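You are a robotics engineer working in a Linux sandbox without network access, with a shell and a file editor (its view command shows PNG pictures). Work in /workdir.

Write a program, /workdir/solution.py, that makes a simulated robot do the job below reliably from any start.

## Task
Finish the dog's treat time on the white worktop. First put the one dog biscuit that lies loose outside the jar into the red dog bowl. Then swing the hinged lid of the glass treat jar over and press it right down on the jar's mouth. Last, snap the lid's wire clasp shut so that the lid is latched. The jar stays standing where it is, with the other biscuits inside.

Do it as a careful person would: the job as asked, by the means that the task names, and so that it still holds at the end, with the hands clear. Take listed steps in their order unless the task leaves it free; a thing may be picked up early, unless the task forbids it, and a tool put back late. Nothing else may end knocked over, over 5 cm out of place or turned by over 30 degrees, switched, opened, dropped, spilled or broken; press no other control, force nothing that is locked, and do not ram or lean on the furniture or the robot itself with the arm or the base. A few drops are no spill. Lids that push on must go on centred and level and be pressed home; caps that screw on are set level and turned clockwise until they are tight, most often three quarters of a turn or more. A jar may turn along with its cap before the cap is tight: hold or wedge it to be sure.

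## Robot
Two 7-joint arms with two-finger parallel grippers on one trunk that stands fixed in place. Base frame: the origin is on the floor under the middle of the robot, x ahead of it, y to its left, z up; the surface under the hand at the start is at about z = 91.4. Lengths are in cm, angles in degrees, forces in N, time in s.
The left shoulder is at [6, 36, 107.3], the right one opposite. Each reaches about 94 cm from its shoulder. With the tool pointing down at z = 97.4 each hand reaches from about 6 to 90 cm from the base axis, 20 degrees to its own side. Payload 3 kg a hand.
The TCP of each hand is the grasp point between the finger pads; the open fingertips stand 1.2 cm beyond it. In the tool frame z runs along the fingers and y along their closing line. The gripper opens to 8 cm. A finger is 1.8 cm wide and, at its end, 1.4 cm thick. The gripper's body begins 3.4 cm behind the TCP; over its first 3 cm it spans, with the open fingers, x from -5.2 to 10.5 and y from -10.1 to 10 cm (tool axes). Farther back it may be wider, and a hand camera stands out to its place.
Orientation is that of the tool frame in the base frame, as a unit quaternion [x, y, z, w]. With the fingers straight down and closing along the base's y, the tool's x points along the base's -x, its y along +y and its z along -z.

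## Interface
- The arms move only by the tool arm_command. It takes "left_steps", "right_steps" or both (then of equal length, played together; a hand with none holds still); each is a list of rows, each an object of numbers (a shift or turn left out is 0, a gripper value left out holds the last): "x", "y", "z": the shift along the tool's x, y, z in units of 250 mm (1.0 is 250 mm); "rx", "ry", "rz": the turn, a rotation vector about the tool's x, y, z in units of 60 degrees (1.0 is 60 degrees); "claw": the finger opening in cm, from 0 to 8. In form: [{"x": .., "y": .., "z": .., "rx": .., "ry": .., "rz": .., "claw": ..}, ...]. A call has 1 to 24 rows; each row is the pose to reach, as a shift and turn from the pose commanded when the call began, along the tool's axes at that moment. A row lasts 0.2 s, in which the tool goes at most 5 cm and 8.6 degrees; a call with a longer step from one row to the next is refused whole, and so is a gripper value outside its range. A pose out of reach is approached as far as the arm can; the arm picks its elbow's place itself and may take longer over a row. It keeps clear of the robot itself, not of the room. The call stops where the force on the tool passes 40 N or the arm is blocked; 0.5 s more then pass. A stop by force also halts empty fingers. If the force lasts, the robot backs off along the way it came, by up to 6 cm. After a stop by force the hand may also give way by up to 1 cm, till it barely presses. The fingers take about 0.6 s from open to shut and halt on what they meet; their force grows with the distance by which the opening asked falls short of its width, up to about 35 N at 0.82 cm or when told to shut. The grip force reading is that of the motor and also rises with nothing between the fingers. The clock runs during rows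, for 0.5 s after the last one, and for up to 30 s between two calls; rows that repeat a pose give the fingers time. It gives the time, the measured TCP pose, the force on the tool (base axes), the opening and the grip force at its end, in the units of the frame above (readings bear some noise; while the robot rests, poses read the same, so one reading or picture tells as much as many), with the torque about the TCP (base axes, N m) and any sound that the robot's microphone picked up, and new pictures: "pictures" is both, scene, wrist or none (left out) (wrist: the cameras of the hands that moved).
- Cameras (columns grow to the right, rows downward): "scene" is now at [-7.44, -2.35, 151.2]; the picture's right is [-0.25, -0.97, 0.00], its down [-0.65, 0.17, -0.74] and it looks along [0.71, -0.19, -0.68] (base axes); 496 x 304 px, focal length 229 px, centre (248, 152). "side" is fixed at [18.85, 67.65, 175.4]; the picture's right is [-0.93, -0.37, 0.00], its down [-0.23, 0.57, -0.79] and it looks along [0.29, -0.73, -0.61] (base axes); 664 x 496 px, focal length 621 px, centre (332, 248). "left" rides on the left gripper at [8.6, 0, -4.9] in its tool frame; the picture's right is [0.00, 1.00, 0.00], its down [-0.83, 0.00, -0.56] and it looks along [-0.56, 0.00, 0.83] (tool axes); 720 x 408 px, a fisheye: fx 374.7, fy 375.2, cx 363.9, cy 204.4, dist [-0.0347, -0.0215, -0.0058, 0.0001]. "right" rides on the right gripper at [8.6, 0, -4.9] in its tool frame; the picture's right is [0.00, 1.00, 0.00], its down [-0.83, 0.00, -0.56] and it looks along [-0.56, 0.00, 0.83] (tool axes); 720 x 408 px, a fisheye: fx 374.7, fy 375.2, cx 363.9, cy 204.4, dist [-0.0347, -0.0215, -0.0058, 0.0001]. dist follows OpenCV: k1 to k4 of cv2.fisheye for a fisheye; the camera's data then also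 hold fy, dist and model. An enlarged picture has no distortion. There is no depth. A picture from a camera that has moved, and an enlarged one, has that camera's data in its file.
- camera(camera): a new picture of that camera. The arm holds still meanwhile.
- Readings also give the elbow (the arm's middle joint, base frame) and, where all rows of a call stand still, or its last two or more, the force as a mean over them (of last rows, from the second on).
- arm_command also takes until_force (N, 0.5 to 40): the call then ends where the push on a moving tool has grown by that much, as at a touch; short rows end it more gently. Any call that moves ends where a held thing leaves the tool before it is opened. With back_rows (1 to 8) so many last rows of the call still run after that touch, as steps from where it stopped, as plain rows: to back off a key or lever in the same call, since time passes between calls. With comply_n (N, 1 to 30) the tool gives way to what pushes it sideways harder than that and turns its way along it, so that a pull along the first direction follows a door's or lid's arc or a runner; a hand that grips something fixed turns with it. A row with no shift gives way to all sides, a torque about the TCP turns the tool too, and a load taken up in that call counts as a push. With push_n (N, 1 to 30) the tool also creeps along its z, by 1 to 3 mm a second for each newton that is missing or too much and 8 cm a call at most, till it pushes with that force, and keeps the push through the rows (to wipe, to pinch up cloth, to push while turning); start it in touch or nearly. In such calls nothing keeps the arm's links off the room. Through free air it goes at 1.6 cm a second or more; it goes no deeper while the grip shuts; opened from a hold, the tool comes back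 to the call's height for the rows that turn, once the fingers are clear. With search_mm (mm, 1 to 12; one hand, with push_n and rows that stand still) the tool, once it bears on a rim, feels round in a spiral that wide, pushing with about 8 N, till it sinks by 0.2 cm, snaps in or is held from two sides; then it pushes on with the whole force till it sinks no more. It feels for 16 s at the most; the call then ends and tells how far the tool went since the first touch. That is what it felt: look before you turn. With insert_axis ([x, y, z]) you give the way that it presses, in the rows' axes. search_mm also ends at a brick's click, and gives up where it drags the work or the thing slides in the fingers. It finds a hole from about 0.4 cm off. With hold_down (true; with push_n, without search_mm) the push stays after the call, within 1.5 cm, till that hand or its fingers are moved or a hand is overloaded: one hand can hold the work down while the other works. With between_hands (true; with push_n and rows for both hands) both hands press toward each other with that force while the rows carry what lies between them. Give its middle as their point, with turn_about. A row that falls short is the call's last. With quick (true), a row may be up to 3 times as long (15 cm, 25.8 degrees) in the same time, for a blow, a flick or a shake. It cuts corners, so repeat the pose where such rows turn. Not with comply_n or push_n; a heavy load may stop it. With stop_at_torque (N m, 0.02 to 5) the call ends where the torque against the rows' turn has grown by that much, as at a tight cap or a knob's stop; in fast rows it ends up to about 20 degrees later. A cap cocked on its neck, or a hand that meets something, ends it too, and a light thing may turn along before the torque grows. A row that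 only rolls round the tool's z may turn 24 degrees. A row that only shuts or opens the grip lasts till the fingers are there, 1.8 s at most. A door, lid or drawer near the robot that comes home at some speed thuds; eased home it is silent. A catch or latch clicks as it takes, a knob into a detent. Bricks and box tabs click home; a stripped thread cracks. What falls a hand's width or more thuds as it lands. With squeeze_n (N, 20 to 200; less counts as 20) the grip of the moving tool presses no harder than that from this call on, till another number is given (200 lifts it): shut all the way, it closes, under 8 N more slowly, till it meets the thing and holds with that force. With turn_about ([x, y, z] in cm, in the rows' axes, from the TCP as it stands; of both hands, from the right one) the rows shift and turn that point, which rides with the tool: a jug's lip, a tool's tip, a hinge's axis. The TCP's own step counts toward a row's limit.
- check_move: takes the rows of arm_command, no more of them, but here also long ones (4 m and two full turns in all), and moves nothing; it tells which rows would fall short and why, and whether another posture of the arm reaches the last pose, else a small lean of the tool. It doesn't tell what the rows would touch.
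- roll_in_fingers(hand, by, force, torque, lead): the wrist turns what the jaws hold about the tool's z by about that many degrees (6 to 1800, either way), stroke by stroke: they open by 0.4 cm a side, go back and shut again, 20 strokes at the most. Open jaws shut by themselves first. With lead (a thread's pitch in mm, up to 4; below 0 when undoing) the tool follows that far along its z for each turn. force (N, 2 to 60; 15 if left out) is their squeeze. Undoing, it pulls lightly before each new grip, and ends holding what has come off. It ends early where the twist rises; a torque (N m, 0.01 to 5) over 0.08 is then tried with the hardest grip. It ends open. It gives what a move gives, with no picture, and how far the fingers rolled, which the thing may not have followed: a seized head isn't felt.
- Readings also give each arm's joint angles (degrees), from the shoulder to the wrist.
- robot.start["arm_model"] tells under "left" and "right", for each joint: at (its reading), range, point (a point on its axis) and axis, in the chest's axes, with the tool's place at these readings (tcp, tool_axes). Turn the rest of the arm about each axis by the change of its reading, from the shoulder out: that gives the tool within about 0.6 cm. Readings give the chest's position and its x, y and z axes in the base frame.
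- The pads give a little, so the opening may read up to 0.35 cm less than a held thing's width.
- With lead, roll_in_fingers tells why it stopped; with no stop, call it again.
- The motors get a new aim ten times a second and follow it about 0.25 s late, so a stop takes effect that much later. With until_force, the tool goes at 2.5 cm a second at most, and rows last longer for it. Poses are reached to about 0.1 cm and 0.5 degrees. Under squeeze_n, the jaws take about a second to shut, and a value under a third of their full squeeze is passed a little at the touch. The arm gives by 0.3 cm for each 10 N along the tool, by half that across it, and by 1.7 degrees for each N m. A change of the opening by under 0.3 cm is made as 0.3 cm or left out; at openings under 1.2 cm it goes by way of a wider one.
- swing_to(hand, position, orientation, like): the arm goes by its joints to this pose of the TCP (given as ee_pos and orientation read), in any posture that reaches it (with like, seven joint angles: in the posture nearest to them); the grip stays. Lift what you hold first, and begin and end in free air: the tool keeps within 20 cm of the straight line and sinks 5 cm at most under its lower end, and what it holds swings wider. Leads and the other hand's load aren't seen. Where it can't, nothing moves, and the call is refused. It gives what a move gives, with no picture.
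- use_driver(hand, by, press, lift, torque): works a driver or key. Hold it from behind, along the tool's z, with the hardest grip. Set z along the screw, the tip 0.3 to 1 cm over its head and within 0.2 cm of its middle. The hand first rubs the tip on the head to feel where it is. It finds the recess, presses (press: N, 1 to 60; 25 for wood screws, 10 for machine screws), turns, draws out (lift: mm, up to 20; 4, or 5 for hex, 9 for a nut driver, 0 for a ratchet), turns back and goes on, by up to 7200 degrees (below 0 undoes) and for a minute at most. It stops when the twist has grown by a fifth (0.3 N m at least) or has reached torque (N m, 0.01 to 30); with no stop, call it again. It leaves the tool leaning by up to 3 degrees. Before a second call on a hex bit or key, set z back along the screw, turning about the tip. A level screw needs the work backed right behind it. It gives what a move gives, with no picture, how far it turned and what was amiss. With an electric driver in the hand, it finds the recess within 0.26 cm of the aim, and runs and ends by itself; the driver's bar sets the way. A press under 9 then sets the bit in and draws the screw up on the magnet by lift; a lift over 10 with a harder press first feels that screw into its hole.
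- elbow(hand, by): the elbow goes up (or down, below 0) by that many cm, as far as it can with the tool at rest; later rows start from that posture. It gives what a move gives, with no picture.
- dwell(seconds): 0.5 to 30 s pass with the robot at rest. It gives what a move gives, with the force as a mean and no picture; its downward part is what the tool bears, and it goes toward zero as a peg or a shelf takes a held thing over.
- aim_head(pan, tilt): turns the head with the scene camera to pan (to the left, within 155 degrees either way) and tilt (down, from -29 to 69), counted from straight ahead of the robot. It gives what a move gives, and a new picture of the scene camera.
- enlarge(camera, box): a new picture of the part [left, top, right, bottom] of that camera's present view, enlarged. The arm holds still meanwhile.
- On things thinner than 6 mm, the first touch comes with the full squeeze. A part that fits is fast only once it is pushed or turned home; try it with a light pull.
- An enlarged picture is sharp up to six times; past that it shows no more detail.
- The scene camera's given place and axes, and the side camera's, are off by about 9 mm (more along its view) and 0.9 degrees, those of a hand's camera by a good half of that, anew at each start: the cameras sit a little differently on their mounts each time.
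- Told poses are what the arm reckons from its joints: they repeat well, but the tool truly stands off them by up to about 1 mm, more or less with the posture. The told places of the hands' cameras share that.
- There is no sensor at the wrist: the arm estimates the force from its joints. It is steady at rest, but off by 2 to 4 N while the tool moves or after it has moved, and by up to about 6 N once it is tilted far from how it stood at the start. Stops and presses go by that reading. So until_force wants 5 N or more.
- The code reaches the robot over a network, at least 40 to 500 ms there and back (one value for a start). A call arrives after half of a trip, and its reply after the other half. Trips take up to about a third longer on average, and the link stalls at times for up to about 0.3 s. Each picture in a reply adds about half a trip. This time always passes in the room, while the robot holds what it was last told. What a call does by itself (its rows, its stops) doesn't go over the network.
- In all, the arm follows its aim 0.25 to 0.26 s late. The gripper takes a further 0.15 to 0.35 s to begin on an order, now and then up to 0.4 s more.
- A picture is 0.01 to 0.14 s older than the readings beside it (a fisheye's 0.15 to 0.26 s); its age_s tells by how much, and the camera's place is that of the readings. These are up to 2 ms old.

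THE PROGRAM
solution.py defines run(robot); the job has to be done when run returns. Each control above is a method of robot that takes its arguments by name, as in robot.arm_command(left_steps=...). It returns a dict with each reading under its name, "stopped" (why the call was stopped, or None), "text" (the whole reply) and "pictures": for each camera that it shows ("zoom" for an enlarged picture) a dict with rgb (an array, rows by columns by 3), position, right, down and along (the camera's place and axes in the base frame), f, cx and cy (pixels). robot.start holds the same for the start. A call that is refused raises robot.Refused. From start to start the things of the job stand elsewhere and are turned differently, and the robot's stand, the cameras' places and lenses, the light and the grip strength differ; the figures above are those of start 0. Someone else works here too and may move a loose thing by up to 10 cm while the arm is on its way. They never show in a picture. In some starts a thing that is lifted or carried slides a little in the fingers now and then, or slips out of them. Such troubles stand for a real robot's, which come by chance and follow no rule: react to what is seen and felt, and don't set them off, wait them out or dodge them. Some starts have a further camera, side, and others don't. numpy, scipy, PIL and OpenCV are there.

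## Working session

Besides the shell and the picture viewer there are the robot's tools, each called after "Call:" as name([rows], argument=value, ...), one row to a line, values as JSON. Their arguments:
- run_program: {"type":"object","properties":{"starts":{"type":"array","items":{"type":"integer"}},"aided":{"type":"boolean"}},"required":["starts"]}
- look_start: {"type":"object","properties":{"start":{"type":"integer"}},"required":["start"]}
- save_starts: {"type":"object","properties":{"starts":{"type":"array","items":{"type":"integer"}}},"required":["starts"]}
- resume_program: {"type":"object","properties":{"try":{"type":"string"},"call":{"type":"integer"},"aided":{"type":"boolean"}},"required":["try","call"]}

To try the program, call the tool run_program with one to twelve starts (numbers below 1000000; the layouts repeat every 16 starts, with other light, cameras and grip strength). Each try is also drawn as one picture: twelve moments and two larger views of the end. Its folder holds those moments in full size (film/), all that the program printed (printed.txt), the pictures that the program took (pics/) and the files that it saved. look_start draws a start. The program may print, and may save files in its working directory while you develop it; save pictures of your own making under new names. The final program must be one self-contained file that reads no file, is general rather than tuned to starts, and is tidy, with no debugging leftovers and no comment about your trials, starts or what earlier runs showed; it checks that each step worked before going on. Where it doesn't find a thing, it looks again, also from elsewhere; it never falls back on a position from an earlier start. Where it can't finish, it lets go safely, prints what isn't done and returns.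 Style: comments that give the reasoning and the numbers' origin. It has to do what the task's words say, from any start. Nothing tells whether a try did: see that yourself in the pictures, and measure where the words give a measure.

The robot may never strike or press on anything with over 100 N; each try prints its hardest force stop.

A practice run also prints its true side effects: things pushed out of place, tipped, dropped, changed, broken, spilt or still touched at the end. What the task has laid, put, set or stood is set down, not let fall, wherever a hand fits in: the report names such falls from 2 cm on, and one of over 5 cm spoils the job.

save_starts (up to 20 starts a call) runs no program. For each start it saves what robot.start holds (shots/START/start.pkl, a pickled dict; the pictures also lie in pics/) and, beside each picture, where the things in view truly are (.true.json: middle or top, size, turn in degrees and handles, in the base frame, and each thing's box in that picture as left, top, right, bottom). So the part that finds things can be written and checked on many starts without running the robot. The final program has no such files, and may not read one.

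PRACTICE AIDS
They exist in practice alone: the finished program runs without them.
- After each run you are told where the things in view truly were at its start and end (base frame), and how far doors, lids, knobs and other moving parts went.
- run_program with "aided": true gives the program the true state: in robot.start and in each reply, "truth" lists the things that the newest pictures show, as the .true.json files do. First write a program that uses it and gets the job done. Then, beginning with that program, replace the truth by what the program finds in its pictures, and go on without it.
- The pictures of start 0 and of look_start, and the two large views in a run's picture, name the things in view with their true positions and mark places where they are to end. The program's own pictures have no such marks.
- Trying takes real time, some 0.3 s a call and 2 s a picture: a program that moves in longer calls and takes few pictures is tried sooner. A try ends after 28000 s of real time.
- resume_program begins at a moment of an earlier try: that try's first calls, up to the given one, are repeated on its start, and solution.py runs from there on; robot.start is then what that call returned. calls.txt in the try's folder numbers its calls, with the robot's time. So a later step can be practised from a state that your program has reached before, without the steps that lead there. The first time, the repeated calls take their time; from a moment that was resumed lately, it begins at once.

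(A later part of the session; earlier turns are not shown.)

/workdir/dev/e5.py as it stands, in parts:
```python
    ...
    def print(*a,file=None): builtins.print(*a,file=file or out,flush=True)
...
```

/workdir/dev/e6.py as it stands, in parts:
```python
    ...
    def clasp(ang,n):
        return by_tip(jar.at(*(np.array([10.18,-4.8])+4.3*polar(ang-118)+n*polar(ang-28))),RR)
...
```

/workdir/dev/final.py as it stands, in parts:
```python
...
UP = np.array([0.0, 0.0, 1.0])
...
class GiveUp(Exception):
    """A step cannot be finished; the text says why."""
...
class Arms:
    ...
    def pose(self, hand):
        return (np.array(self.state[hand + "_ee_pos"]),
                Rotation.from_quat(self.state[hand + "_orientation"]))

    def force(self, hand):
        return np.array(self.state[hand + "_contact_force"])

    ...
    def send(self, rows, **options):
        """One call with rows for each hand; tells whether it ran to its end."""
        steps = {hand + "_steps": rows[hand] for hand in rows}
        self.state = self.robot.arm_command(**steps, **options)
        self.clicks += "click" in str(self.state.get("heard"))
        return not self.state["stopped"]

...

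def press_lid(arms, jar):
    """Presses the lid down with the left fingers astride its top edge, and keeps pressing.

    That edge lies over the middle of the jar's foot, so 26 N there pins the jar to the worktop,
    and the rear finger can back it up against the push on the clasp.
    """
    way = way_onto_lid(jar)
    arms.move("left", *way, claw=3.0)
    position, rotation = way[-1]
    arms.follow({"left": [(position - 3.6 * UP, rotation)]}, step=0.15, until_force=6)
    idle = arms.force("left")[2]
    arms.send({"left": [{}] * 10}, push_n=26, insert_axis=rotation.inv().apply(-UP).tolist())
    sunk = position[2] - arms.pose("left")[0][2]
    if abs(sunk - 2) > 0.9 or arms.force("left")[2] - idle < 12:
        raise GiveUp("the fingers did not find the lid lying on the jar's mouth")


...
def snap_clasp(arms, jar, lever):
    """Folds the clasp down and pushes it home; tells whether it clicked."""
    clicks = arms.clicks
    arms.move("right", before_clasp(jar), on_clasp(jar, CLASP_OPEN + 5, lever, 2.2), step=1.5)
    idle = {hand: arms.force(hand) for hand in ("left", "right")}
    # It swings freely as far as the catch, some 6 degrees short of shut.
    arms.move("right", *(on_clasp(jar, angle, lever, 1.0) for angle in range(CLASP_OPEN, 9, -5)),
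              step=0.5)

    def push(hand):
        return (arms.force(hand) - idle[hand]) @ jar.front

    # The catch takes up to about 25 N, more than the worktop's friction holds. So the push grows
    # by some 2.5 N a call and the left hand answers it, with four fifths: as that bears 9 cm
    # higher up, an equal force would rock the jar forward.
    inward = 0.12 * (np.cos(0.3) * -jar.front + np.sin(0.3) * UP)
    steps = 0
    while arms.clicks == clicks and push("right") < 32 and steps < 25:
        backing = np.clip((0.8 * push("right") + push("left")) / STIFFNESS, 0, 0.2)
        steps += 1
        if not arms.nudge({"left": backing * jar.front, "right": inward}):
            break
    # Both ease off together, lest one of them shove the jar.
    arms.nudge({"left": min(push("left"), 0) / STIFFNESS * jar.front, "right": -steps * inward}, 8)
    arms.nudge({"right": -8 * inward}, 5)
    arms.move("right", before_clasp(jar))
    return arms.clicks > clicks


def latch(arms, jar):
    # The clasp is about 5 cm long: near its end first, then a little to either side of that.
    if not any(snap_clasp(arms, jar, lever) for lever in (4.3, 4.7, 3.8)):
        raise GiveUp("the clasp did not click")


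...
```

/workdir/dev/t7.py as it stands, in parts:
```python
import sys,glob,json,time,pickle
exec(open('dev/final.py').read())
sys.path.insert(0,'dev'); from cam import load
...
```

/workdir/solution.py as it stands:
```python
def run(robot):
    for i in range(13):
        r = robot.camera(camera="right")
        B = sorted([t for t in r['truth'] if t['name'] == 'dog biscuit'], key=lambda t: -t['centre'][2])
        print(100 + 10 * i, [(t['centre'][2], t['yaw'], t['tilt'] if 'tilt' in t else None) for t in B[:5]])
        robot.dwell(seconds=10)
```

```bash
cd /workdir && cp dev/final.py dev/final_v2.py && python3 - <<'E'
s=open('dev/final.py').read()
def rep(a,b):
    global s
    assert s.count(a)==1,a
    s=s.replace(a,b)
rep('''def press_lid(arms, jar):
    """Presses the lid down with the left fingers astride its top edge, and keeps pressing.

    That edge lies over the middle of the jar's foot, so 26 N there pins the jar to the worktop,
    and the rear finger can back it up against the push on the clasp.
    """
''','''def bear_down(arms):
    """26 N with the left hand: with the backing force added, still short of the 40 N stop."""
    down = arms.pose("left")[1].inv().apply(-UP)
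    arms.send({"left": [{}] * 10}, push_n=26, insert_axis=down.tolist())


def press_lid(arms, jar):
    """Presses the lid down with the left fingers astride its top edge, and keeps pressing.

    That edge lies over the middle of the jar's foot, so the press pins the jar to the worktop,
    and the rear finger can back it up against the push on the clasp.
    """
''')
rep('''    arms.send({"left": [{}] * 10}, push_n=26, insert_axis=rotation.inv().apply(-UP).tolist())
    sunk''','''    bear_down(arms)
    sunk''')
rep('''    while arms.clicks == clicks and push("right") < 32 and steps < 25:
''','''    while (arms.clicks == clicks and steps < 25
           and np.linalg.norm(arms.force("right") - idle["right"]) < 30):
''')
rep('''    if not any(snap_clasp(arms, jar, lever) for lever in (4.3, 4.7, 3.8)):
        raise GiveUp("the clasp did not click")
''','''    for lever in (4.3, 4.7, 3.8):
        if snap_clasp(arms, jar, lever):
            return
        bear_down(arms)  # a stop by force would have taken the press off the lid
    raise GiveUp("the clasp did not click")
''')
open('dev/final.py','w').write(s)
E
cat > dev/inject3.py <<'E'


# DEV: let the biscuit go half way through the first carry; hear the click only from 25 N on
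_n = {'carry': 0}
_ct = carry_to
def carry_to(arms, place):
    _n['carry'] += 1
    if _n['carry'] > 1: return _ct(arms, place)
    p = arms.pose('right')[0][:2]
    _ct(arms, p + 0.35 * (place - p))
    arms.send({'right': [{'claw': 5.0}]}); arms.send({'right': [{'claw': 0.0}]})
    return False
_sc = snap_clasp
def snap_clasp(arms, jar, lever):
    f0 = arms.force('right'); st = {'on': False}
    class Deaf:
        def __getattr__(self, k):
            if k != 'clicks': return getattr(arms, k)
            st['on'] |= np.linalg.norm(arms.force('right') - f0) > 25
            return arms.clicks if st['on'] else 0
    return _sc(Deaf(), jar, lever)
E
cat dev/final.py dev/debug.py dev/inject3.py > solution.py; python3 -c "import ast;ast.parse(open('solution.py').read())"
```

```text
(no output)
```

Call:
run_program(starts=[211,215,217])

```text
start 211: the program ran to its end; ended at 151 s after 87 calls; force stops 0; side effects: none; picture: runs/021_start211/film.png
truly, at the start (base frame, cm): spare dog biscuit middle [31.5, 7.9, 92.0], turned 12.0 degrees; dog food bowl middle [40.5, -17.4, 94.1], turned 161.0 degrees; treat jar lid middle [79.8, 20.5, 119.1], turned to 150.0 degrees (shut 0.0, open 150.0); jar clasp middle [82.4, 23.0, 126.3], turned to 75.0 degrees (shut 0.0, open 75.0)
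truly, at the end (base frame, cm): spare dog biscuit middle [40.7, -17.5, 93.0], turned 11.0 degrees; dog food bowl middle [40.5, -17.4, 94.1], turned 161.0 degrees; treat jar lid middle [73.6, 14.5, 113.1], turned to -0.0 degrees (shut 0.0, open 150.0); jar clasp middle [70.8, 11.6, 108.0], turned to 0.0 degrees (shut 0.0, open 75.0); dotted dog lead middle [68.1, -2.2, 93.0], its own corners [[64.3, 5.6, 91.5], [68.4, -6.8, 91.5], [68.4, -6.8, 94.5], [64.3, 5.6, 94.5]], 19% lying open; lead loop clamp middle [68.7, -6.8, 93.1], turned 63.0 degrees; dog biscuit middle [72.0, 14.5, 101.7], turned -43.0 degrees; snap hook middle [65.9, 9.4, 93.1], turned -122.0 degrees; dog biscuit middle [71.3, 16.0, 99.6], turned 77.0 degrees; dog biscuit middle [74.4, 12.1, 96.7], turned -31.0 degrees; dog biscuit middle [72.0, 14.5, 95.7], turned 70.0 degrees; dog biscuit middle [72.5, 16.2, 97.9], turned 160.0 degrees; dog biscuit middle [74.9, 16.6, 100.5], turned -50.0 degrees; dog biscuit middle [77.0, 13.2, 98.2], turned -115.0 degrees; dog biscuit middle [71.5, 18.9, 99.0], turned -125.0 degrees; dog biscuit middle [75.3, 11.8, 94.6], turned -33.0 degrees
truly, parts that move: treat jar lid turns from 0 (shut) to 150 (open) degrees: 150 at the start, -0 to 150 on the way, -0 at the end; jar clasp turns from 0 (shut) to 75 (open) degrees: 75 at the start, -0 to 75 on the way, 0 at the end; left drawer slides from 0 (shut) to 420 (open) mm: 0 at the start, 0 to 0 on the way, 0 at the end; crate bolt slides from 0 (shut) to 43 (open) mm: 0 at the start, 0 to 0 on the way, 0 at the end; right drawer slides from 0 (shut) to 420 (open) mm: 0 at the start, 0 to 0 on the way, 0 at the end; left sunglasses arm turns from 0 (shut) to 87 (open) degrees: -0 at the start, -0 to -0 on the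 way, -0 at the end
Done: the biscuit is in the bowl, the lid is down and the clasp has clicked.

start 215: the program ran to its end; ended at 171 s after 88 calls; force stops 0; side effects: none; picture: runs/021_start215/film.png
truly, at the start (base frame, cm): spare dog biscuit middle [51.6, -0.5, 92.0], turned 13.0 degrees; dog food bowl middle [44.4, -29.0, 94.1], turned -53.0 degrees; treat jar lid middle [79.8, 15.5, 119.1], turned to 150.0 degrees (shut 0.0, open 150.0); jar clasp middle [82.4, 18.0, 126.3], turned to 75.0 degrees (shut 0.0, open 75.0)
truly, at the end (base frame, cm): spare dog biscuit middle [44.1, -29.5, 93.0], turned -4.0 degrees; dog food bowl middle [44.4, -29.0, 94.1], turned -53.0 degrees; treat jar lid middle [73.7, 9.6, 113.1], turned to -0.0 degrees (shut 0.0, open 150.0); jar clasp middle [70.9, 6.7, 108.0], turned to 0.0 degrees (shut 0.0, open 75.0); dotted dog lead middle [68.1, -7.2, 93.0], its own corners [[64.3, 0.6, 91.5], [68.4, -11.8, 91.5], [68.4, -11.8, 94.5], [64.3, 0.6, 94.5]], 19% lying open; lead loop clamp middle [68.7, -11.8, 93.1], turned 63.0 degrees; dog biscuit middle [72.1, 9.5, 101.7], turned -43.0 degrees; snap hook middle [65.8, 4.4, 93.1], turned -122.0 degrees; dog biscuit middle [71.4, 11.0, 99.6], turned 77.0 degrees; dog biscuit middle [74.5, 7.2, 96.7], turned -31.0 degrees; dog biscuit middle [72.1, 9.5, 95.7], turned 71.0 degrees; dog biscuit middle [72.5, 11.3, 97.9], turned 160.0 degrees; dog biscuit middle [75.1, 11.7, 100.5], turned -49.0 degrees; dog biscuit middle [77.1, 8.3, 98.1], turned -114.0 degrees; dog biscuit middle [71.6, 14.0, 99.0], turned -125.0 degrees; dog biscuit middle [75.5, 6.9, 94.6], turned -33.0 degrees
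truly, parts that move: treat jar lid turns from 0 (shut) to 150 (open) degrees: 150 at the start, -0 to 150 on the way, -0 at the end; jar clasp turns from 0 (shut) to 75 (open) degrees: 75 at the start, -0 to 75 on the way, 0 at the end; left drawer slides from 0 (shut) to 420 (open) mm: 0 at the start, 0 to 0 on the way, 0 at the end; left sunglasses arm turns from 0 (shut) to 87 (open) degrees: -0 at the start, -0 to -0 on the way, -0 at the end; right drawer slides from 0 (shut) to 420 (open) mm: 0 at the start, 0 to 0 on the way, 0 at the end; crate bolt slides from 0 (shut) to 43 (open) mm: 0 at the start, 0 to 0 on the way, 0 at the end
Done: the biscuit is in the bowl, the lid is down and the clasp has clicked.

start 217: the program ran to its end; ended at 141 s after 86 calls; force stops 0; side effects: none; picture: runs/021_start217/film.png
truly, at the start (base frame, cm): spare dog biscuit middle [51.0, 6.7, 92.0], turned -44.0 degrees; dog food bowl middle [43.0, -11.1, 94.1], turned 107.0 degrees; treat jar lid middle [74.8, 20.5, 119.1], turned to 150.0 degrees (shut 0.0, open 150.0); jar clasp middle [77.4, 23.0, 126.3], turned to 75.0 degrees (shut 0.0, open 75.0)
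truly, at the end (base frame, cm): spare dog biscuit middle [42.3, -11.6, 93.0], turned -40.0 degrees; dog food bowl middle [43.0, -11.1, 94.1], turned 107.0 degrees; treat jar lid middle [68.5, 14.4, 113.1], turned to -0.0 degrees (shut 0.0, open 150.0); jar clasp middle [65.7, 11.6, 108.0], turned to 0.0 degrees (shut 0.0, open 75.0); dotted dog lead middle [63.1, -2.2, 93.0], its own corners [[59.3, 5.6, 91.5], [63.4, -6.8, 91.5], [63.4, -6.8, 94.5], [59.3, 5.6, 94.5]], 19% lying open; lead loop clamp middle [63.7, -6.8, 93.1], turned 63.0 degrees; dog biscuit middle [66.8, 14.4, 101.7], turned -44.0 degrees; snap hook middle [60.9, 9.4, 93.1], turned -122.0 degrees; dog biscuit middle [66.2, 15.9, 99.6], turned 77.0 degrees; dog biscuit middle [69.2, 12.0, 96.7], turned -31.0 degrees; dog biscuit middle [66.9, 14.4, 95.7], turned 70.0 degrees; dog biscuit middle [67.3, 16.2, 97.9], turned 160.0 degrees; dog biscuit middle [69.8, 16.6, 100.5], turned -50.0 degrees; dog biscuit middle [71.9, 13.1, 98.2], turned -116.0 degrees; dog biscuit middle [66.4, 18.9, 99.0], turned -126.0 degrees; dog biscuit middle [70.2, 11.7, 94.6], turned -34.0 degrees
truly, parts that move: treat jar lid turns from 0 (shut) to 150 (open) degrees: 150 at the start, -0 to 150 on the way, -0 at the end; jar clasp turns from 0 (shut) to 75 (open) degrees: 75 at the start, -0 to 75 on the way, 0 at the end; left drawer slides from 0 (shut) to 420 (open) mm: 0 at the start, 0 to 0 on the way, 0 at the end; crate bolt slides from 0 (shut) to 43 (open) mm: 0 at the start, 0 to 0 on the way, 0 at the end
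Done: the biscuit is in the bowl, the lid is down and the clasp has clicked.
```

```bash
cd /workdir && cp dev/final.py solution.py && awk 'length>100{print FILENAME": "FNR": "length}' solution.py; python3 -m pyflakes solution.py 2>&1 | head; grep -n -i -E "trial|start [0-9]|earlier|debug|truth|open\(" solution.py; python3 - <<'E'
import ast,re
s=open('/workdir/solution.py').read(); t=ast.parse(s)
names=[n.name for n in ast.walk(t) if isinstance(n,(ast.FunctionDef,ast.ClassDef))]+[x.id for n in t.body if isinstance(n,ast.Assign) for g in n.targets for x in ast.walk(g) if isinstance(x,ast.Name)]
print('used once:',[n for n in names if len(re.findall(r'\b'+n+r'\b',s))<2])
E
sed -n '709,790p' solution.py; md5sum solution.py
```

```text
python3.13: No module named pyflakes
used once: ['run']
def bear_down(arms):
    """26 N with the left hand: with the backing force added, still short of the 40 N stop."""
    down = arms.pose("left")[1].inv().apply(-UP)
    arms.send({"left": [{}] * 10}, push_n=26, insert_axis=down.tolist())


def press_lid(arms, jar):
    """Presses the lid down with the left fingers astride its top edge, and keeps pressing.

    That edge lies over the middle of the jar's foot, so the press pins the jar to the worktop,
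    and the rear finger can back it up against the push on the clasp.
    """
    way = way_onto_lid(jar)
    arms.move("left", *way, claw=3.0)
    position, rotation = way[-1]
    arms.follow({"left": [(position - 3.6 * UP, rotation)]}, step=0.15, until_force=6)
    idle = arms.force("left")[2]
    bear_down(arms)
    sunk = position[2] - arms.pose("left")[0][2]
    if abs(sunk - 2) > 0.9 or arms.force("left")[2] - idle < 12:
        raise GiveUp("the fingers did not find the lid lying on the jar's mouth")


def leave_lid(arms, jar):
    arms.nudge({"left": (max(arms.force("left")[2], 0) / STIFFNESS + 1) * UP}, 10)
    arms.try_move("left", *reversed(way_onto_lid(jar)))


# ----------------------------------------------------------------------- step 3: the clasp

def before_clasp(jar):
    """The right hand 5 cm in front of the open clasp; turned 12 degrees to spare its wrist."""
    return by_tip(jar.at(19, -5), jar.tool(12, 22))


def on_clasp(jar, angle, lever, gap):
    """The right fingertips `lever` from the clasp's pivot and `gap` off its middle plane."""
    facing = angle - MOUTH_SLANT
    place = CLASP_PIVOT + lever * polar(facing - 90) + gap * polar(facing)
    return by_tip(jar.at(*place), jar.tool(12, 22))


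def snap_clasp(arms, jar, lever):
    """Folds the clasp down and pushes it home; tells whether it clicked."""
    clicks = arms.clicks
    arms.move("right", before_clasp(jar), on_clasp(jar, CLASP_OPEN + 5, lever, 2.2), step=1.5)
    idle = {hand: arms.force(hand) for hand in ("left", "right")}
    # It swings freely as far as the catch, some 6 degrees short of shut.
    arms.move("right", *(on_clasp(jar, angle, lever, 1.0) for angle in range(CLASP_OPEN, 9, -5)),
              step=0.5)

    def push(hand):
        return (arms.force(hand) - idle[hand]) @ jar.front

    # The catch takes up to about 25 N, more than the worktop's friction holds. So the push grows
    # by some 2.5 N a call and the left hand answers it, with four fifths: as that bears 9 cm
    # higher up, an equal force would rock the jar forward.
    inward = 0.12 * (np.cos(0.3) * -jar.front + np.sin(0.3) * UP)
    steps = 0
    while (arms.clicks == clicks and steps < 25
           and np.linalg.norm(arms.force("right") - idle["right"]) < 30):
        backing = np.clip((0.8 * push("right") + push("left")) / STIFFNESS, 0, 0.2)
        steps += 1
        if not arms.nudge({"left": backing * jar.front, "right": inward}):
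            break
    # Both ease off together, lest one of them shove the jar.
    arms.nudge({"left": min(push("left"), 0) / STIFFNESS * jar.front, "right": -steps * inward}, 8)
    arms.nudge({"right": -8 * inward}, 5)
    arms.move("right", before_clasp(jar))
    return arms.clicks > clicks


def latch(arms, jar):
    # The clasp is about 5 cm long: near its end first, then a little to either side of that.
    for lever in (4.3, 4.7, 3.8):
        if snap_clasp(arms, jar, lever):
            return
        bear_down(arms)  # a stop by force would have taken the press off the lid
    raise GiveUp("the clasp did not click")


# --------------------------------------------------------------------------------- the job
ff5955af6f45ce52b4e2ac980ed731ac  solution.py
```

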